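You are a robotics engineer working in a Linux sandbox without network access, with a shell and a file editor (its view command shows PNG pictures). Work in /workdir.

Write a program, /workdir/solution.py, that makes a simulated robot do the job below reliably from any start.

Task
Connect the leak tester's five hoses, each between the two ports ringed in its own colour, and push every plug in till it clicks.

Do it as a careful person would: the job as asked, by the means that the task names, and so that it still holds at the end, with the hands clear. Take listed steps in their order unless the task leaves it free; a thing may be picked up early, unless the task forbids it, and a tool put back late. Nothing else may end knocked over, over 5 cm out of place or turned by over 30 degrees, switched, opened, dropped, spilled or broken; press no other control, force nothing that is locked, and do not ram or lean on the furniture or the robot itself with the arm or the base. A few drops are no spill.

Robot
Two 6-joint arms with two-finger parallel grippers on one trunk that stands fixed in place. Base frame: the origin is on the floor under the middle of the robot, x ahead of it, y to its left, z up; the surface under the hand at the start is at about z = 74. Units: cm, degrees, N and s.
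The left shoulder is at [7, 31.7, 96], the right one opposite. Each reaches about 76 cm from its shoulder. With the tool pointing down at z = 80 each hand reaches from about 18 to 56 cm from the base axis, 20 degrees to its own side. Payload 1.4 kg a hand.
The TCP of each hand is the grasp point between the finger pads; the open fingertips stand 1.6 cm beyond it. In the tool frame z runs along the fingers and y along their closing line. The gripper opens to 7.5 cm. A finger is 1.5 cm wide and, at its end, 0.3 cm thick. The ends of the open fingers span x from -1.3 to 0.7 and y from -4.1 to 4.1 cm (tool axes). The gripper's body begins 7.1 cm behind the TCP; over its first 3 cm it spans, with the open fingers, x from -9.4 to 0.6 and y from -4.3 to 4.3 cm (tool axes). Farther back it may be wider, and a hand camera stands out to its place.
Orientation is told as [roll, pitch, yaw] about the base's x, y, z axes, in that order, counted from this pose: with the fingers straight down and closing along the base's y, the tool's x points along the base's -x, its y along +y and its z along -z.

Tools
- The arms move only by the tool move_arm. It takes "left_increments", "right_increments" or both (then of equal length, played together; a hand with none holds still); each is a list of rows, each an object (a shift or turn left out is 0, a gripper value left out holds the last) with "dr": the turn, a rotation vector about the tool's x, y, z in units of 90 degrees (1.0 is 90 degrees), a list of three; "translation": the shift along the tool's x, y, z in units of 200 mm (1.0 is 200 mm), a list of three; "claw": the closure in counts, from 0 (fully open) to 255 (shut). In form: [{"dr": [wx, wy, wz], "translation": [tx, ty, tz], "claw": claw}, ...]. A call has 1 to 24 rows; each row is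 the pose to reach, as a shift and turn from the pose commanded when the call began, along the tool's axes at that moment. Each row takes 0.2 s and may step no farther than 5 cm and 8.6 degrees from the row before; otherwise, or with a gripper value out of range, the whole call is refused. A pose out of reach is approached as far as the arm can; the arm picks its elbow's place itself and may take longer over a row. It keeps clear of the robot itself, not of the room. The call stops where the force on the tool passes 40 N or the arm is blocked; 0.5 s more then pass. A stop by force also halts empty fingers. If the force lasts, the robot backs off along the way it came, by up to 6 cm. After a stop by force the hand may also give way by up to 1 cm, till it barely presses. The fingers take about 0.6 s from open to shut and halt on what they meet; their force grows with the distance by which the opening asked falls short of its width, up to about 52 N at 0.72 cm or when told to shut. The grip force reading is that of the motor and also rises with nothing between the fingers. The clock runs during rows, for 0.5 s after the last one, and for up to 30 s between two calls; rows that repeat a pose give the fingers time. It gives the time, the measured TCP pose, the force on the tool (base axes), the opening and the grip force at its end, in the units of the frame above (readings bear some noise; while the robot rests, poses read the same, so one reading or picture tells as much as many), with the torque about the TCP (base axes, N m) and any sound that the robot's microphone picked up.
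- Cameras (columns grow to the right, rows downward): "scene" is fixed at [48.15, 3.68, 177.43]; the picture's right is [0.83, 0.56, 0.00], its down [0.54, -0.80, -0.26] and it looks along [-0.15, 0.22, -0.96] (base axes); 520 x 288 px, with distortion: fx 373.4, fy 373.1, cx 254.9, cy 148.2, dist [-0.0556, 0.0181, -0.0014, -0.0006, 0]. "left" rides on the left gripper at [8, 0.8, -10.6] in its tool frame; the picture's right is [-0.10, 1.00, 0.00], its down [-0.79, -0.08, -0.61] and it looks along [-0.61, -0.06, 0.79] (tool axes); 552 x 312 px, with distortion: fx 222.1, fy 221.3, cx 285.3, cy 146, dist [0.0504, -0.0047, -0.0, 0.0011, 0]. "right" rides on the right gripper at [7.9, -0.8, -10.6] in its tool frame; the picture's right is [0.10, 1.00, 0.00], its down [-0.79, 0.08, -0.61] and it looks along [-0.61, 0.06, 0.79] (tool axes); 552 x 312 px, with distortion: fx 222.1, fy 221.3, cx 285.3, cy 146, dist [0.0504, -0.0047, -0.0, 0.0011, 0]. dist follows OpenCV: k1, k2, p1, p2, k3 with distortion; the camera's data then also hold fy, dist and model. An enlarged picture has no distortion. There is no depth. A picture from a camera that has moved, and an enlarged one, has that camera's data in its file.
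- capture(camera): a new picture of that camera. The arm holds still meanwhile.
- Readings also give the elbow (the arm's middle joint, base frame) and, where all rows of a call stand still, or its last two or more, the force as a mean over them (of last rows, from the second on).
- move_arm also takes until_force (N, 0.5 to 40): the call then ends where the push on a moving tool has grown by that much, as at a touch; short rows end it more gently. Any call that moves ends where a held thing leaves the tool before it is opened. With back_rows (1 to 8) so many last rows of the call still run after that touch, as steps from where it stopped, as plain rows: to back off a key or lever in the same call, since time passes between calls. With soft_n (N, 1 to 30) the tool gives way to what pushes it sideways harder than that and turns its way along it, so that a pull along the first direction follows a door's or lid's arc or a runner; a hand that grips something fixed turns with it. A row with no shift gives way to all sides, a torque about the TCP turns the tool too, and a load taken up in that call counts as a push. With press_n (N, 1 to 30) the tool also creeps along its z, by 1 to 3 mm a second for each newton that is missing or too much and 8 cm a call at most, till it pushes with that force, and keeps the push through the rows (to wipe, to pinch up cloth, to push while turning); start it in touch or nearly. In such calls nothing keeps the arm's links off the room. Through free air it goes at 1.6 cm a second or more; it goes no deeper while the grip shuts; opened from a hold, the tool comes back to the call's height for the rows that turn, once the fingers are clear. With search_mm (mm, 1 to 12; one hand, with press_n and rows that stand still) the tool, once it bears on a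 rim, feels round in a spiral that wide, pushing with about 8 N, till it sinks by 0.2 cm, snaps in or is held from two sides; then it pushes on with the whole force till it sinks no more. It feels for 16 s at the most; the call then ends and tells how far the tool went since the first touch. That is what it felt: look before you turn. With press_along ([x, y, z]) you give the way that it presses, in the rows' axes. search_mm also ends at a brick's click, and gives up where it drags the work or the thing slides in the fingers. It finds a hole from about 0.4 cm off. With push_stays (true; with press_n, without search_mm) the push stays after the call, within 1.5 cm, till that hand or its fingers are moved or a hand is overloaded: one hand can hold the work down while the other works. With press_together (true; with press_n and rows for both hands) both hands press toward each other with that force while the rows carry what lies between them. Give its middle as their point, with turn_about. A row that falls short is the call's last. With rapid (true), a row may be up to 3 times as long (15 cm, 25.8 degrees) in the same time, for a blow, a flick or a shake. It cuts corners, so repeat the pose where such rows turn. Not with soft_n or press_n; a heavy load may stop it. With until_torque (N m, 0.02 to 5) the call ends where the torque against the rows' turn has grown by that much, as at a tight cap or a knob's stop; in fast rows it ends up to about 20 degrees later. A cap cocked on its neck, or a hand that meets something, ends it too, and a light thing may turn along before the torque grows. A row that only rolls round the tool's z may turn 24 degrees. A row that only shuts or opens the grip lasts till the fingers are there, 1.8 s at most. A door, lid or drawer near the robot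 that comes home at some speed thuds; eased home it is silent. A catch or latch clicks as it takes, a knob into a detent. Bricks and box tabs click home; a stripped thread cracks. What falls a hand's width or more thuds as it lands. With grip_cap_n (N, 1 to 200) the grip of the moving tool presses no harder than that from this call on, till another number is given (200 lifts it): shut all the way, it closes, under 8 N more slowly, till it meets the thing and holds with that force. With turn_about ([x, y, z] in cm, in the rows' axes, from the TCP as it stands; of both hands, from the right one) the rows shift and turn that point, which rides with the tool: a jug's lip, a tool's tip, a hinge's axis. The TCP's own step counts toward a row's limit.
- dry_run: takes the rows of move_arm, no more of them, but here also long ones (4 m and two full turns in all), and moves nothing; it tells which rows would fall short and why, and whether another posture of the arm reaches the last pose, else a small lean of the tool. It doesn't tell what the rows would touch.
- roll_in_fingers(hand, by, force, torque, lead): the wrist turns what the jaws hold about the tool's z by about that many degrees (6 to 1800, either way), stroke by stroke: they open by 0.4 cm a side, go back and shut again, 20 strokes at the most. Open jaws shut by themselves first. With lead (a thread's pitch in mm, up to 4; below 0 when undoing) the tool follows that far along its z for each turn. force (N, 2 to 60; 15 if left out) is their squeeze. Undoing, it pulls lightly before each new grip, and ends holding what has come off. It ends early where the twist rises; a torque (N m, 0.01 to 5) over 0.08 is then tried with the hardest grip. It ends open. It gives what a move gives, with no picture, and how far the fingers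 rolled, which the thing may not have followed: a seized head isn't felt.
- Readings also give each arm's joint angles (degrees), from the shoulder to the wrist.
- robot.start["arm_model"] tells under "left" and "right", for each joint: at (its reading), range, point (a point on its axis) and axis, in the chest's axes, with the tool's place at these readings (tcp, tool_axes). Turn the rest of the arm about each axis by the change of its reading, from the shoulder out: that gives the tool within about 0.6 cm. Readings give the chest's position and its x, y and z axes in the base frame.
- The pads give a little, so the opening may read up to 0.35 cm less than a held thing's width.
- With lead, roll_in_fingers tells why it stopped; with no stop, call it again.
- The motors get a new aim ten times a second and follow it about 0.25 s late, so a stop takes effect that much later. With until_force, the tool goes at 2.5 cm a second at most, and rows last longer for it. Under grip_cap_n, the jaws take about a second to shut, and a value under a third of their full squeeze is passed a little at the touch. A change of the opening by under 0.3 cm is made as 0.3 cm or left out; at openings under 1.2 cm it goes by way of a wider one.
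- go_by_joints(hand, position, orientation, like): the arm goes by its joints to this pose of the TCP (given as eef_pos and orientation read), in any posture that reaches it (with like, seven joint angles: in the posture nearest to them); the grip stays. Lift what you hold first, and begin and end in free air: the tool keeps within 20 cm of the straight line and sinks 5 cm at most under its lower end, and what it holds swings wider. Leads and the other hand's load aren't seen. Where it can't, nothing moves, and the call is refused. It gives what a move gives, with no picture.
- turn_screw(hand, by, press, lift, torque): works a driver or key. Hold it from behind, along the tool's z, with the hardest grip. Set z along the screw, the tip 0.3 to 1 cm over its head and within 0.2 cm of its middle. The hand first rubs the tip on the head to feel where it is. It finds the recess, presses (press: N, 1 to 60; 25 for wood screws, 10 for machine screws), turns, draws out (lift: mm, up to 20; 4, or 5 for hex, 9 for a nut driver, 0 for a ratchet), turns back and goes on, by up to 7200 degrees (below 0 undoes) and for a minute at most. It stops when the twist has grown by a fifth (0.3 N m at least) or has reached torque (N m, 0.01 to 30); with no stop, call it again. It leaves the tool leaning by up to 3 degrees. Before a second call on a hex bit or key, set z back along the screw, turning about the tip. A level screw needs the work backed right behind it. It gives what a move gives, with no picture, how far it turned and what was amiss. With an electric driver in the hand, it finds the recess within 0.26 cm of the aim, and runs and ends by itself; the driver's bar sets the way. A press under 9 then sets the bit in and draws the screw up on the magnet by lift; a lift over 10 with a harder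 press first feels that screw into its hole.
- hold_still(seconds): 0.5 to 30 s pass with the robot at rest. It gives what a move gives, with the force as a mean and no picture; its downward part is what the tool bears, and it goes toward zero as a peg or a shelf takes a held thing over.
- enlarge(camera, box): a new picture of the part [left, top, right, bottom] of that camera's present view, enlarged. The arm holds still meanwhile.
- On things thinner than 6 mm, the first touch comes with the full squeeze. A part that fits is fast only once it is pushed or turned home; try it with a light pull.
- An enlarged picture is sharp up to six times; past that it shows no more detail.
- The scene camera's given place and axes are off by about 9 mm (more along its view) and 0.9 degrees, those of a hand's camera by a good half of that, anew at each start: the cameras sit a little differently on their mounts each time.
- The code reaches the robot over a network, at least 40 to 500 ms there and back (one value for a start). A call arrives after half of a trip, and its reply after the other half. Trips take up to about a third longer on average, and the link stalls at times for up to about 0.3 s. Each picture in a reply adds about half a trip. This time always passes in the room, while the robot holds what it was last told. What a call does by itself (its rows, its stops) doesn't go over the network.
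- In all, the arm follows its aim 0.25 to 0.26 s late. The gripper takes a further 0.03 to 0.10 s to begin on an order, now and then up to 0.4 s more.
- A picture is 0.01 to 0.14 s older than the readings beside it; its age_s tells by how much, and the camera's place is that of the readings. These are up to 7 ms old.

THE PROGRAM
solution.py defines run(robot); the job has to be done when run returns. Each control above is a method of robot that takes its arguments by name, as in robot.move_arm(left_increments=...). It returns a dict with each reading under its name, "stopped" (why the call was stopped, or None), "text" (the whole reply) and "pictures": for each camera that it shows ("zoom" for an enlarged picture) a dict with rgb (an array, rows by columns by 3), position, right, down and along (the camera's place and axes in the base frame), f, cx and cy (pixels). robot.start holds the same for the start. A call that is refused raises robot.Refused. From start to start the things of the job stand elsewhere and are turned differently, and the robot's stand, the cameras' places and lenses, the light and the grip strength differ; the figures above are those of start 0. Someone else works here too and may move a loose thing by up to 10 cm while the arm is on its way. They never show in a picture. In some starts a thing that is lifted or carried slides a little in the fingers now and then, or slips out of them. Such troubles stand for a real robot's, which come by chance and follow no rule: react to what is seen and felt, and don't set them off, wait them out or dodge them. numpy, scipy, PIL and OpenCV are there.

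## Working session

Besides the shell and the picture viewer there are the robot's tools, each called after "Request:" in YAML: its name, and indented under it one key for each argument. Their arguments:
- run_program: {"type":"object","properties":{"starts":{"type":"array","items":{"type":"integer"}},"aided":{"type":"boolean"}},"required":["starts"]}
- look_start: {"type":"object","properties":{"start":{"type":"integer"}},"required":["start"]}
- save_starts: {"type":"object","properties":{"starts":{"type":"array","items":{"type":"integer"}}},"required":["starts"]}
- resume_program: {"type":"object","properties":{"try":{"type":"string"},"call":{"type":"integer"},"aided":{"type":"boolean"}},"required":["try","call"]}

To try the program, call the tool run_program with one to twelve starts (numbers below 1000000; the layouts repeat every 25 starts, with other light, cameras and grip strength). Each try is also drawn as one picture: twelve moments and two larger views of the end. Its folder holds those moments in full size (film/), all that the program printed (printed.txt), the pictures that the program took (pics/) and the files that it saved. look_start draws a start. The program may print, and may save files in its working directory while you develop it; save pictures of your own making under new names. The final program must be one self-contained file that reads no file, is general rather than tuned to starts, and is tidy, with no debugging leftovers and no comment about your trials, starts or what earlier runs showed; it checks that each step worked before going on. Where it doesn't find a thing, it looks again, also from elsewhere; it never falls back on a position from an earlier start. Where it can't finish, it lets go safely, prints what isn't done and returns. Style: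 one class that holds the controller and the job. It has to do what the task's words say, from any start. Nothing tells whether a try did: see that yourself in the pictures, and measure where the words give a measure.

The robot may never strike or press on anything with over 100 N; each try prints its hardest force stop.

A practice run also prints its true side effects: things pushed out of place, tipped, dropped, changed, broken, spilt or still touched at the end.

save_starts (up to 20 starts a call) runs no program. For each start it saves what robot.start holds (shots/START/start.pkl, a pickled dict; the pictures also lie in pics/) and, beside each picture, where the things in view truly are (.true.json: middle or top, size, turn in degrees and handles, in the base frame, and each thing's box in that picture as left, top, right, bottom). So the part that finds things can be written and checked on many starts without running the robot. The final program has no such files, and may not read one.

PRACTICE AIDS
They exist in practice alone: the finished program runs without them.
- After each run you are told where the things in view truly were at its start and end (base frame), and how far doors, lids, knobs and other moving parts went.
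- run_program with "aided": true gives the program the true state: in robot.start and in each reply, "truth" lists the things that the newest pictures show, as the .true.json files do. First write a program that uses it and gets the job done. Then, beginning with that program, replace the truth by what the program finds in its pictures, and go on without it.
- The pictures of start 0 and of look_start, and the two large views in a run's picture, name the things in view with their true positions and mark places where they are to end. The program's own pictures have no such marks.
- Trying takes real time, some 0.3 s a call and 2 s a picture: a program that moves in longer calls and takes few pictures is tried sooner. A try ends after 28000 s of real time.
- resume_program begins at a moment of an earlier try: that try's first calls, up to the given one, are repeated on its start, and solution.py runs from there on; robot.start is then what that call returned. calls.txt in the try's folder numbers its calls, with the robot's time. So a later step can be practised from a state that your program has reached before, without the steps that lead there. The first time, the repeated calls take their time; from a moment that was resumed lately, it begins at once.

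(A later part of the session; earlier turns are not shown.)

```bash
cd /workdir; ls; wc -l dev/*.py; cat dev/plug.py
```

```text
__pycache__
dev
dev_bak10
dev_bak11
dev_bak12
dev_bak13
dev_bak5
dev_bak6
dev_bak8
dev_bak9
pics
runs
shots
solution.py
start0
tmp
   383 dev/core.py
    43 dev/dbg.py
   136 dev/geo.py
  1010 dev/job.py
     8 dev/l.py
    15 dev/lint.py
    27 dev/load.py
    15 dev/m.py
    16 dev/p.py
    66 dev/parts.py
   306 dev/plug.py
    36 dev/s.py
   159 dev/see.py
    13 dev/tidy.py
    12 dev/tr.py
     8 dev/v.py
    27 dev/x1.py
     8 dev/x10.py
    51 dev/x2.py
    18 dev/x3.py
    13 dev/x4.py
     8 dev/x5.py
    24 dev/x6.py
    20 dev/x7.py
    17 dev/x8.py
    35 dev/x9.py
  2474 total


def ramp(value, none, full):
    return np.clip((value - none) / (full - none), 0, 1)


def likeness(view, colour):
    """How surely each pixel of a white-balanced view has a hose's colour, from 0 to 1."""
    hue, saturation, value = cv2.split(cv2.cvtColor(cv2.GaussianBlur(view.rgb, (0, 0), .8) / 255, cv2.COLOR_RGB2HSV))
    if colour == 'white':
        sure = ramp(saturation, .115, .045) * ramp(value / np.median(value), .5, .75)
    else:
        middle, spread, rich = dict(red=(0, 14, .48), yellow=(47, 9, .48), green=(135, 35, .36), blue=(218, 22, .44))[colour]
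        sure = ramp(saturation, .46 * rich, rich) * ramp(np.abs(wrap(hue - middle)), spread + 8, spread) * ramp(value, .05, .12)
    return np.float32(sure)


def shows_hole(view, sures, colour, port):
    """How clearly a view shows a bare hole amid a ring of a colour, near a port: 1 at best."""
    places = port + np.array([(x, y, 0) for x, y in product(np.arange(-.6, .61, .1), repeat=2)])[:, None]

    def shown(image, *radii):
        pixels = project(view, places + np.concatenate([circle(np.zeros(3), radius, 16) for radius in radii]))
        return (sample(image, pixels) * in_frame(view, pixels)).mean(1)

    bare = 1 - np.max(list(sures.values()), 0)
    return (shown(bare, .15, .35, .5) + shown(sures[colour], .9, 1.3) - shown(sures[colour], 1.95) / 2).max() - 1


def disc(radius):
    return cv2.getStructuringElement(cv2.MORPH_ELLIPSE, (2 * int(radius + .5) + 1,) * 2)


def hose_pixels(view, colour, distance):
    """Every other pixel of what has a colour and is as long and thin as a hose or its sleeve at about a distance."""
    scale = view.f / distance / 2
    mask = np.uint8(likeness(view, colour)[::2, ::2] > .5)
    if colour == 'white':
        mask[cv2.dilate(cv2.erode(mask, disc(1.4 * scale)), disc(2.2 * scale)) > 0] = 0
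        mask[cv2.dilate(likeness(view, 'blue')[::2, ::2], disc(2)) > .3] = 0
    _, labels, boxes, _ = cv2.connectedComponentsWithStats(mask)
    rows, columns = np.nonzero(mask & (np.hypot(boxes[:, 2], boxes[:, 3]) > (4 if colour == 'white' else 1.5) * scale)[labels])
    return 2 * np.c_[columns, rows]


def stretches(points):
    """Middles and directions of the thin, straight stretches among the points that show a hose."""
    found = []
    for gaps in cdist(points[::max(len(points) // 80, 1)], points):
        near = points[gaps < 1.6]
        if len(near) > 12:
            spreads, ways = np.linalg.eigh(np.cov(near.T))
            if spreads[2] > .6 and spreads[1] < .1:
                found.append((near.mean(0), ways[:, 2]))
    return found


def closed(view, sure, distance):
    """Fills the gap that the metal ferrule leaves between a sleeve and its hose."""
    mask = np.uint8(sure > .5)
    return np.maximum(sure, cv2.morphologyEx(mask, cv2.MORPH_CLOSE, disc(.25 * view.f / distance)) - mask)


def spot_sleeves(view, sure, height):
    """Pixels at the middles of blobs that are about as thick as a plug's sleeve at a height."""
    pixels = np.stack(np.meshgrid(np.arange(sure.shape[1]), np.arange(sure.shape[0])), -1)
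    away = (on_plane(view, pixels, height) - view.origin) @ view.axes[:, 2]
    depth = cv2.distanceTransform(np.uint8(closed(view, sure, np.median(away)) > .5), cv2.DIST_L2, cv2.DIST_MASK_PRECISE) - .5
    radius = depth * away / view.f
    peak = ndimage.maximum_filter(radius, int(2.6 * view.f / np.median(away)) + 1)
    labels, _ = ndimage.label(radius > np.maximum(.64 * SLEEVE_RADIUS, .75 * peak))
    spots = []
    for k, box in enumerate(ndimage.find_objects(labels)):
        core = np.where(labels[box] == k + 1, radius[box], 0)
        extent = np.hypot(*core.shape) * away[box].mean() / view.f
        if .72 * SLEEVE_RADIUS < core.max() < 1.9 * SLEEVE_RADIUS and extent < 9:
            weight = np.maximum(core - .75 * core.max(), 0)[..., None]
            spots.append((pixels[box] * weight).sum((0, 1)) / weight.sum())
    return spots


def outline_axes(view, middles, axes):
    """For each plug: its tip direction, the way to its outline's side and the way that its front end bulges."""
    to_camera = view.origin - middles
    side = np.cross(axes, to_camera)
    side /= np.linalg.norm(side, axis=1)[:, None] + 1e-9
    return np.stack([axes, side, np.cross(side, axes) * -np.sign((axes * to_camera).sum(1))[:, None]], 1)


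def score_plugs(view, sure, middles, axes):
    """How well plugs with these sleeve middles and tip directions suit a view: 1.5 at best."""
    frames = outline_axes(view, middles, axes)
    sure = closed(view, sure, norm(middles[0] - view.origin))

    def shown(places):
        return sample(sure, project(view, middles[:, None] + np.array(places, float) @ frames))

    inside = shown([(s, t, 0) for s in (-1.05, -.5, 0, .5, 1.05) for t in (-.5, 0, .5)]
                   + [(s * 1.15, t, s * .3) for s in (-1, 1) for t in (-.42, .42)])
    outside = shown([(s, t, 0) for s in (-1.1, -.4, .4, 1.1) for t in (-.95, .95)]
                    + [(s * 1.6, t, s * .5) for s in (-1, 1) for t in (-.62, .62)] * 2)
    hose = shown([(s, t, 0) for s in (-2.5, -3, -3.5) for t in (-.25, 0, .25)]).reshape(-1, 3, 3).max(2)
    ahead = shown([(s, 0, .3) for s in (3, 3.5)])
    return inside.mean(1) - outside.mean(1) + .5 * (hose.mean(1) - ahead.mean(1))


def directions(dips, step=10):
    return np.array([level(h) * cos(radians(dip)) - UP * sin(radians(dip)) for dip in dips for h in range(0, 360, step)])


def resting_height(axes):
    """Height of the sleeve's middle over a level floor that the plug touches."""
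    down, flat = np.abs(axes[..., 2]), np.hypot(axes[..., 0], axes[..., 1])
    return np.maximum(SLEEVE_MIDDLE * down + NIPPLE_RADIUS * flat, (SLEEVE_MIDDLE - SLEEVE_FRONT) * down + SLEEVE_RADIUS * flat)


def spot_plugs(view, colour, table, dips=(0,)):
    """Score, sleeve middle and tip direction of the plugs that a view seems to show resting on the table."""
    sure = likeness(view, colour)
    axes = np.repeat(directions(dips), 3, 0)
    slides = np.resize([-.3, 0, .3], len(axes))[:, None] * axes
    found = []
    for pixel in spot_sleeves(view, sure, table + 1):
        middles = on_plane(view, pixel, table + resting_height(axes)[:, None]) + slides
        scores = score_plugs(view, sure, middles, axes)
        best = np.argmax(scores)
        if scores[best] > .85 and in_frame(view, pixel, 6):
            found.append((scores[best], middles[best], axes[best]))
    return sorted(found, key=lambda plug: -plug[0])


def plug_axes(axis):
    """Rows: the tip direction and two directions across it."""
    across = unit(cross(axis, UP if abs(axis[2]) < .8 else level(0)))
    return np.array([axis, across, cross(axis, across)])


def sleeve_outline(view, middle, axis, count=56):
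    """Points of the sleeve's outline in the plug's own axes, their pixels and their outward normals."""
    half = SLEEVE_MIDDLE - SLEEVE_FRONT
    around = np.linspace(0, 2 * np.pi, 48, endpoint=False)
    rims = np.concatenate([np.c_[np.full(48, s * (half - inset)), radius * np.cos(around), radius * np.sin(around)]
                           for s in (-1, 1) for inset, radius in ((0, SLEEVE_RADIUS - .1), (.1, SLEEVE_RADIUS))])
    pixels = project(view, middle + rims @ plug_axes(axis))
    hull = cv2.convexHull(np.float32(pixels), returnPoints=False).ravel()
    hull = np.r_[hull, hull[0]]
    edges = np.diff(pixels[hull], axis=0)
    lengths = np.linalg.norm(edges, axis=1) + 1e-9
    along = np.r_[0, np.cumsum(lengths)]
    stations = (np.arange(count) + .5) / count * along[-1]
    k = np.searchsorted(along, stations) - 1
    local = rims[hull[k]] + (rims[hull[k + 1]] - rims[hull[k]]) * ((stations - along[k]) / lengths[k])[:, None]
    normals = edges[k][:, ::-1] * [1, -1] / lengths[k, None]
    outline = project(view, middle + local @ plug_axes(axis))
    return local, outline, normals * np.sign(((outline - outline.mean(0)) * normals).sum())


def fit_plug(views, images, middle, axis, reaches, prior, play=0.):
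    """Fits the sleeve's outline to edges. Gives its middle, its tip direction and the share of the outline found.

    prior(middle, axis) gives further weighted misses; each view may be off by about play cm.
    """
    share = 0.
    for reach in reaches:
        own, marks = plug_axes(axis), []
        for view, image in zip(views, images):
            local, pixels, normals = sleeve_outline(view, middle, axis)
            scale = view.f / ((middle - view.origin) @ view.axes[:, 2])
            offsets, slopes = find_edges(image, pixels, normals, max(reach * scale, 1.5))
            side = own @ unit(cross(axis, view.origin - middle))
            near_end = local[:, 0] * (axis @ (view.origin - middle)) > 0
            hidden = (np.abs(local @ side) < .45) & (near_end | (image.ndim == 2))
            weight = ramp(slopes, *((.02, .1) if image.ndim == 2 else (2, 8))) * in_frame(view, pixels)
            marks.append((view, local[~hidden], (pixels + normals * offsets[:, None])[~hidden], normals[~hidden], weight[~hidden], scale))

        def posed(x):
            return middle + x[:3], own @ from_vector(x[3] * own[1] + x[4] * own[2]).T

        def gaps(x):
            place, axes = posed(x)
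            return [((project(view, place + local @ axes) - edge) * normals).sum(1) / scale + play * normals @ x[5 + 2 * k:7 + 2 * k]
                    for k, (view, local, edge, normals, _, scale) in enumerate(marks)]

        def misses(x):
            place, axes = posed(x)
            fits = [np.arcsinh(gap / noise) * mark[4] for gap, mark in zip(gaps(x), marks)]
            return np.concatenate([np.sign(f) * np.sqrt(2 * np.log1p(f * f / 2)) for f in fits] + [x[5:], prior(place, axes[0])])

        noise = max(reach / 4, .02)
        x = least_squares(misses, np.zeros(5 + 2 * len(views)), x_scale=[.1] * 3 + [3] * 2 + [1] * 2 * len(views), max_nfev=12).x
        share = np.mean([np.mean((np.abs(gap) < .05 + .7 / mark[5]) * (mark[4] > .3)) for gap, mark in zip(gaps(x), marks)])
        middle, axis = posed(x)[0], posed(x)[1][0]
    return middle, axis, share


def meet(lines):
    """Point nearest to two lines, each a point and a direction, and the gap between them."""
    (a, u), (b, v) = lines
    s, t = np.linalg.lstsq(np.c_[u, -v], b - a, rcond=None)[0]
    return (a + s * u + b + t * v) / 2, norm(a + s * u - b - t * v)


def refine_plug(views, colour, middle, axis, table):
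    """Fits a plug that rests on the table or above it."""
    resting = middle[2] < table + resting_height(axis) + .5

    def prior(place, way):
        height = place[2] - table - resting_height(way)
        return [min(height, 0) / .05, resting * height / .15, resting * (abs(axis[2]) < .2) * way[2] / .1]

    return fit_plug(views, [likeness(view, colour) for view in views], middle, axis, (.4, .15), prior, .1)[:2]


def match_plug(views, colour, guess, table, is_free):
    """Sleeve middle and tip direction of a plug that two of the views show at a free place near a guess, or None."""
    sures = [likeness(view, colour) for view in views]
    lines = [[(view.origin, rays(view, pixel)) for pixel in spot_sleeves(view, sure, guess[2])] for view, sure in zip(views, sures)]
    axes = np.repeat(directions((0, 15, 30, 45, 60, 75, -15)), 3, 0)
    slides = np.resize([-.3, 0, .3], len(axes))[:, None] * axes
    best = None
    for i, j in combinations(range(len(views)), 2):
        for pair in product(lines[i], lines[j]):
            middle, gap = meet(pair)
            if gap > 1 or not table - .5 < middle[2] < table + 16 or norm(middle - guess) > 14 or not is_free(middle)[0]:
                continue
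            scores = (score_plugs(views[i], sures[i], middle + slides, axes) + score_plugs(views[j], sures[j], middle + slides, axes)) / 2
            k = np.argmax(scores)
            merit = scores[k] - .02 * norm(middle - guess) - .15 * (middle[2] > table + 3.5)
            if scores[k] > .8 and (best is None or merit > best[0]):
                best = merit, [views[i], views[j]], middle + slides[k], axes[k]
    return best and refine_plug(best[1], colour, *best[2:], table)


def lean(axis):
    """Angle of a direction in tool axes from the fingers' own, towards the camera."""
    return degrees(atan2(axis[0], axis[2]))


def beside_pad(tip, axis):
    """How far a held plug's axis passes from the middle of the pads, away from the camera."""
    return cross(tip - PAD, axis)[1]


def held_edges(view, tips, axes):
    """Pixels and normals of the edges of plugs that are held between the fingers."""
    side = np.cross(axes, view.origin - tips)
    side /= np.linalg.norm(side, axis=1)[:, None]
    frames = np.stack([-axes, np.cross(side, axes), side], 1)
    places, radii, angles, on_rim = HELD_EDGES.T
    pixels, further = (project(view, tips[:, None] + np.c_[s, radii * np.cos(a), radii * np.sin(a)] @ frames)
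                       for s, a in ((places, np.radians(angles)), (places + .05 * (1 - on_rim), np.radians(angles + 3 * on_rim))))
    normals = (further - pixels)[..., ::-1] * [1, -1]
    return pixels, normals / np.linalg.norm(normals, axis=2, keepdims=True)


def refine_held(view, image, tip, angle, off_pad):
    """Fits a held plug's edges. Gives the share of them that was found, the tip and the tip direction."""
    x = np.r_[tip, angle, 0, 0]
    on_rim = HELD_EDGES[:, 3] > 0
    covered = np.sign(HELD_EDGES[:, 2]) * ~on_rim * (HELD_EDGES[:, 1] > .6)

    def axis_of(x):
        return turn((1, 0, 0), x[4]) @ turn((0, 1, 0), x[3]) @ UP

    def gaps(x):
        return ((held_edges(view, x[None, :3], axis_of(x)[None])[0][0] - edges) * normals).sum(1) + x[5] * covered

    def misses(x):
        fits = gaps(x) * weights / (reach / 5)
        aside = beside_pad(x[:3], axis_of(x)) - off_pad * axis_of(x)[2]
        return np.r_[np.sign(fits) * np.sqrt(2 * np.log1p(fits ** 2 / 2)), x[1] / .3, x[4] / 1.5, x[5] / .7, aside / .13]

    for reach in (4, 3, 2, 2):
        pixels, normals = (part[0] for part in held_edges(view, x[None, :3], axis_of(x)[None]))
        offsets, steps = find_edges(image, pixels, normals, reach)
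        edges, weights = pixels + normals * offsets[:, None], ramp(steps, 1, 4) * in_frame(view, pixels)
        x = least_squares(misses, x, x_scale=[.1] * 3 + [2] * 3, max_nfev=8).x
    found = (np.abs(gaps(x)) < 1) & (weights > .3)
    return min(found.mean(), found[on_rim].mean()), x[:3], axis_of(x)


def fit_held(view, colour, expected, off_pad):
    """Merit, tip and tip direction of the plug between the fingers, from a view in tool axes.

    It is expected at about a lean, and about so far from the middle of the pads.
    """
    image = 60 * np.log(view.rgb + 12)
    slopes = [cv2.Sobel(cv2.GaussianBlur(image, (0, 0), 1.3), -1, *way) / 8 for way in ((1, 0), (0, 1))]
    leans = np.arange(np.clip(expected - 35, -20, 55), np.clip(expected + 35, 20, 90), 2.5)
    grid = np.array(list(product(leans, np.arange(1.5, 4.1, .08), off_pad + np.array([-.3, 0, .3]))))
    axes, across = (np.c_[np.sin(angles), 0 * angles, np.cos(angles)] for angles in np.radians([grid[:, 0], grid[:, 0] - 90]))
    tips = PAD + grid[:, 1:2] * axes + grid[:, 2:] * across
    pixels, normals = held_edges(view, tips, axes)
    steps = np.linalg.norm(sample(slopes[0], pixels) * normals[..., :1] + sample(slopes[1], pixels) * normals[..., 1:], axis=2)
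    facing = np.cross(axes, [0, -1, 0])[:, None] * np.array([[.7], [.7], [.7], [.4], [.4]])
    shown = sample(likeness(view, colour), project(view, tips[:, None] - axes[:, None] * np.array([[1.5], [2.5], [3.6], [.3], [4.3]]) + facing))
    scores = np.sqrt(ramp(steps, 1, 12)).mean(1) + shown @ [.06, .06, .06, -.04, -.04]
    fits = []
    for _ in range(3):
        best = np.argmax(scores)
        share, tip, axis = refine_held(view, image, tips[best], grid[best, 0], off_pad)
        fits.append((share + scores[best], share, tip, axis))
        scores[(np.abs(grid[:, 0] - grid[best, 0]) < 7) & (np.abs(grid[:, 1] - grid[best, 1]) < .3)] = -1
    merit, share, tip, axis = max(fits, key=lambda fit: fit[0])
    say('held', colour, 'score', round(merit - share, 2), 'share', round(share, 2), 'tip', tip, 'lean', np.array([lean(axis), -degrees(asin(axis[1]))]))  #dbg
    return merit, tip, axis
```

```bash
cd /workdir; python3 tmp/t32.py 042 .6 160:held:88-225 && cp tmp/a.png tmp/a160.png; cat tmp/t32.py; cat tmp/t47.py; cat dev/load.py
```

```text
exec(open('/workdir/dev/load.py').read())
ims=[]
for a in sys.argv[3:]:
    s,tags,r=a.split(':'); lo,hi=map(int,r.split('-'))
    for v in load(sys.argv[1]+'_start'+s):
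        if v.tag in tags.split(',') and lo<=v.n<=hi:
            im=np.uint8(255*(v.rgb/255)**.8);cv2.putText(im,'%s %d %s'%(s,v.n,v.tag),(3,20),0,.8,(255,0,255),2,cv2.LINE_AA);ims.append(im)
sheet(ims[:20],4,s=float(sys.argv[2]))
exec(open('/workdir/dev/load.py').read())
rows=[]
for d in sorted(glob.glob('/workdir/runs/03[6-8]_start*')+glob.glob('/workdir/runs/04*_start*')):
    if not os.path.exists(d+'/data.pkl'): continue
    fits={}; n=0; prev=''
    for l in open(d+'/log.txt'):
        m=re.match(r'  \. pic (\d+)',l)
        if m: n=int(m[1])
        m=re.match(r'held (\w+) score ([-\d.]+) share ([-\d.]+) tip \[(.*?)\] lean \[\s*([-\d.]+)',l)
        if m: fits[n]=(float(m[2])+float(m[3]),float(m[5]),prev); prev='held'
        if l.startswith('pivot'): prev='cap' if l.split()[1]=='1' else 'flank'
        if l.startswith('picked'): prev='pick'
        if l.startswith('push'): prev='push'
    f=open(d+'/data.pkl','rb')
    while True:
        try: v=SimpleNamespace(**pickle.load(f))
        except EOFError: break
        if v.tag!='held' or v.n not in fits: continue
        pl=[np.array(x['centre']) for x in v.truth if x['name']==v.colour+' plug']; ho=[x for x in v.truth if x['name']==v.colour+' hose']
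        if not pl or not ho: continue
        c=min(pl,key=lambda p:norm(p-v.p))
        e=min((np.array(x) for x in ho[0]['corners']),key=lambda p:norm(p-c))
        if norm(c-v.p)>6 or not 1.9<norm(c-e)<2.7: t=np.nan
        else: t=lean(unit(c-e)@v.R)
        rows.append((d.split('/')[-1],v.n,v.colour,*fits[v.n],lean(v.held[1]),t))
pickle.dump(rows,open('/workdir/tmp/rows47.pkl','wb'))
print(len(rows),np.mean([np.isnan(r[-1]) for r in rows]))
import sys,glob,json,pickle,re,os,time
exec(''.join(open('/workdir/dev/'+f).read() for f in ('geo.py','parts.py','see.py','plug.py') if os.path.exists('/workdir/dev/'+f)))
np.set_printoptions(precision=2,suppress=True,linewidth=170)
def load(*pats):
    out=[]
    for pat in pats:
      for d in sorted(glob.glob('/workdir/runs/'+pat+'/data.pkl')):
        f=open(d,'rb')
        while True:
            try: v=SimpleNamespace(**pickle.load(f))
            except EOFError: break
            v.rgb=np.float32(v.rgb);v.run=d.split('/')[-2];out.append(v)
    return out
def sheet(ims,cols,out='/workdir/tmp/a.png',s=1):
    ims=[cv2.resize(np.uint8(np.clip(i,0,255)),None,fx=s,fy=s,interpolation=cv2.INTER_AREA) for i in ims]
    ims=[i[...,::-1] if i.ndim==3 else np.dstack([i]*3) for i in ims]
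    h=max(i.shape[0] for i in ims);w=max(i.shape[1] for i in ims);M=np.zeros(((len(ims)+cols-1)//cols*h,cols*w,3),np.uint8)
    for k,i in enumerate(ims): M[k//cols*h:k//cols*h+i.shape[0],k%cols*w:k%cols*w+i.shape[1]]=i
    cv2.imwrite(out,M)
def each(*pats):
    for pat in pats:
      for d in sorted(glob.glob('/workdir/runs/'+pat+'/data.pkl')):
        f=open(d,'rb')
        while True:
            try: v=SimpleNamespace(**pickle.load(f))
            except EOFError: break
            v.rgb=np.float32(v.rgb);v.run=d.split('/')[-2];yield v
```

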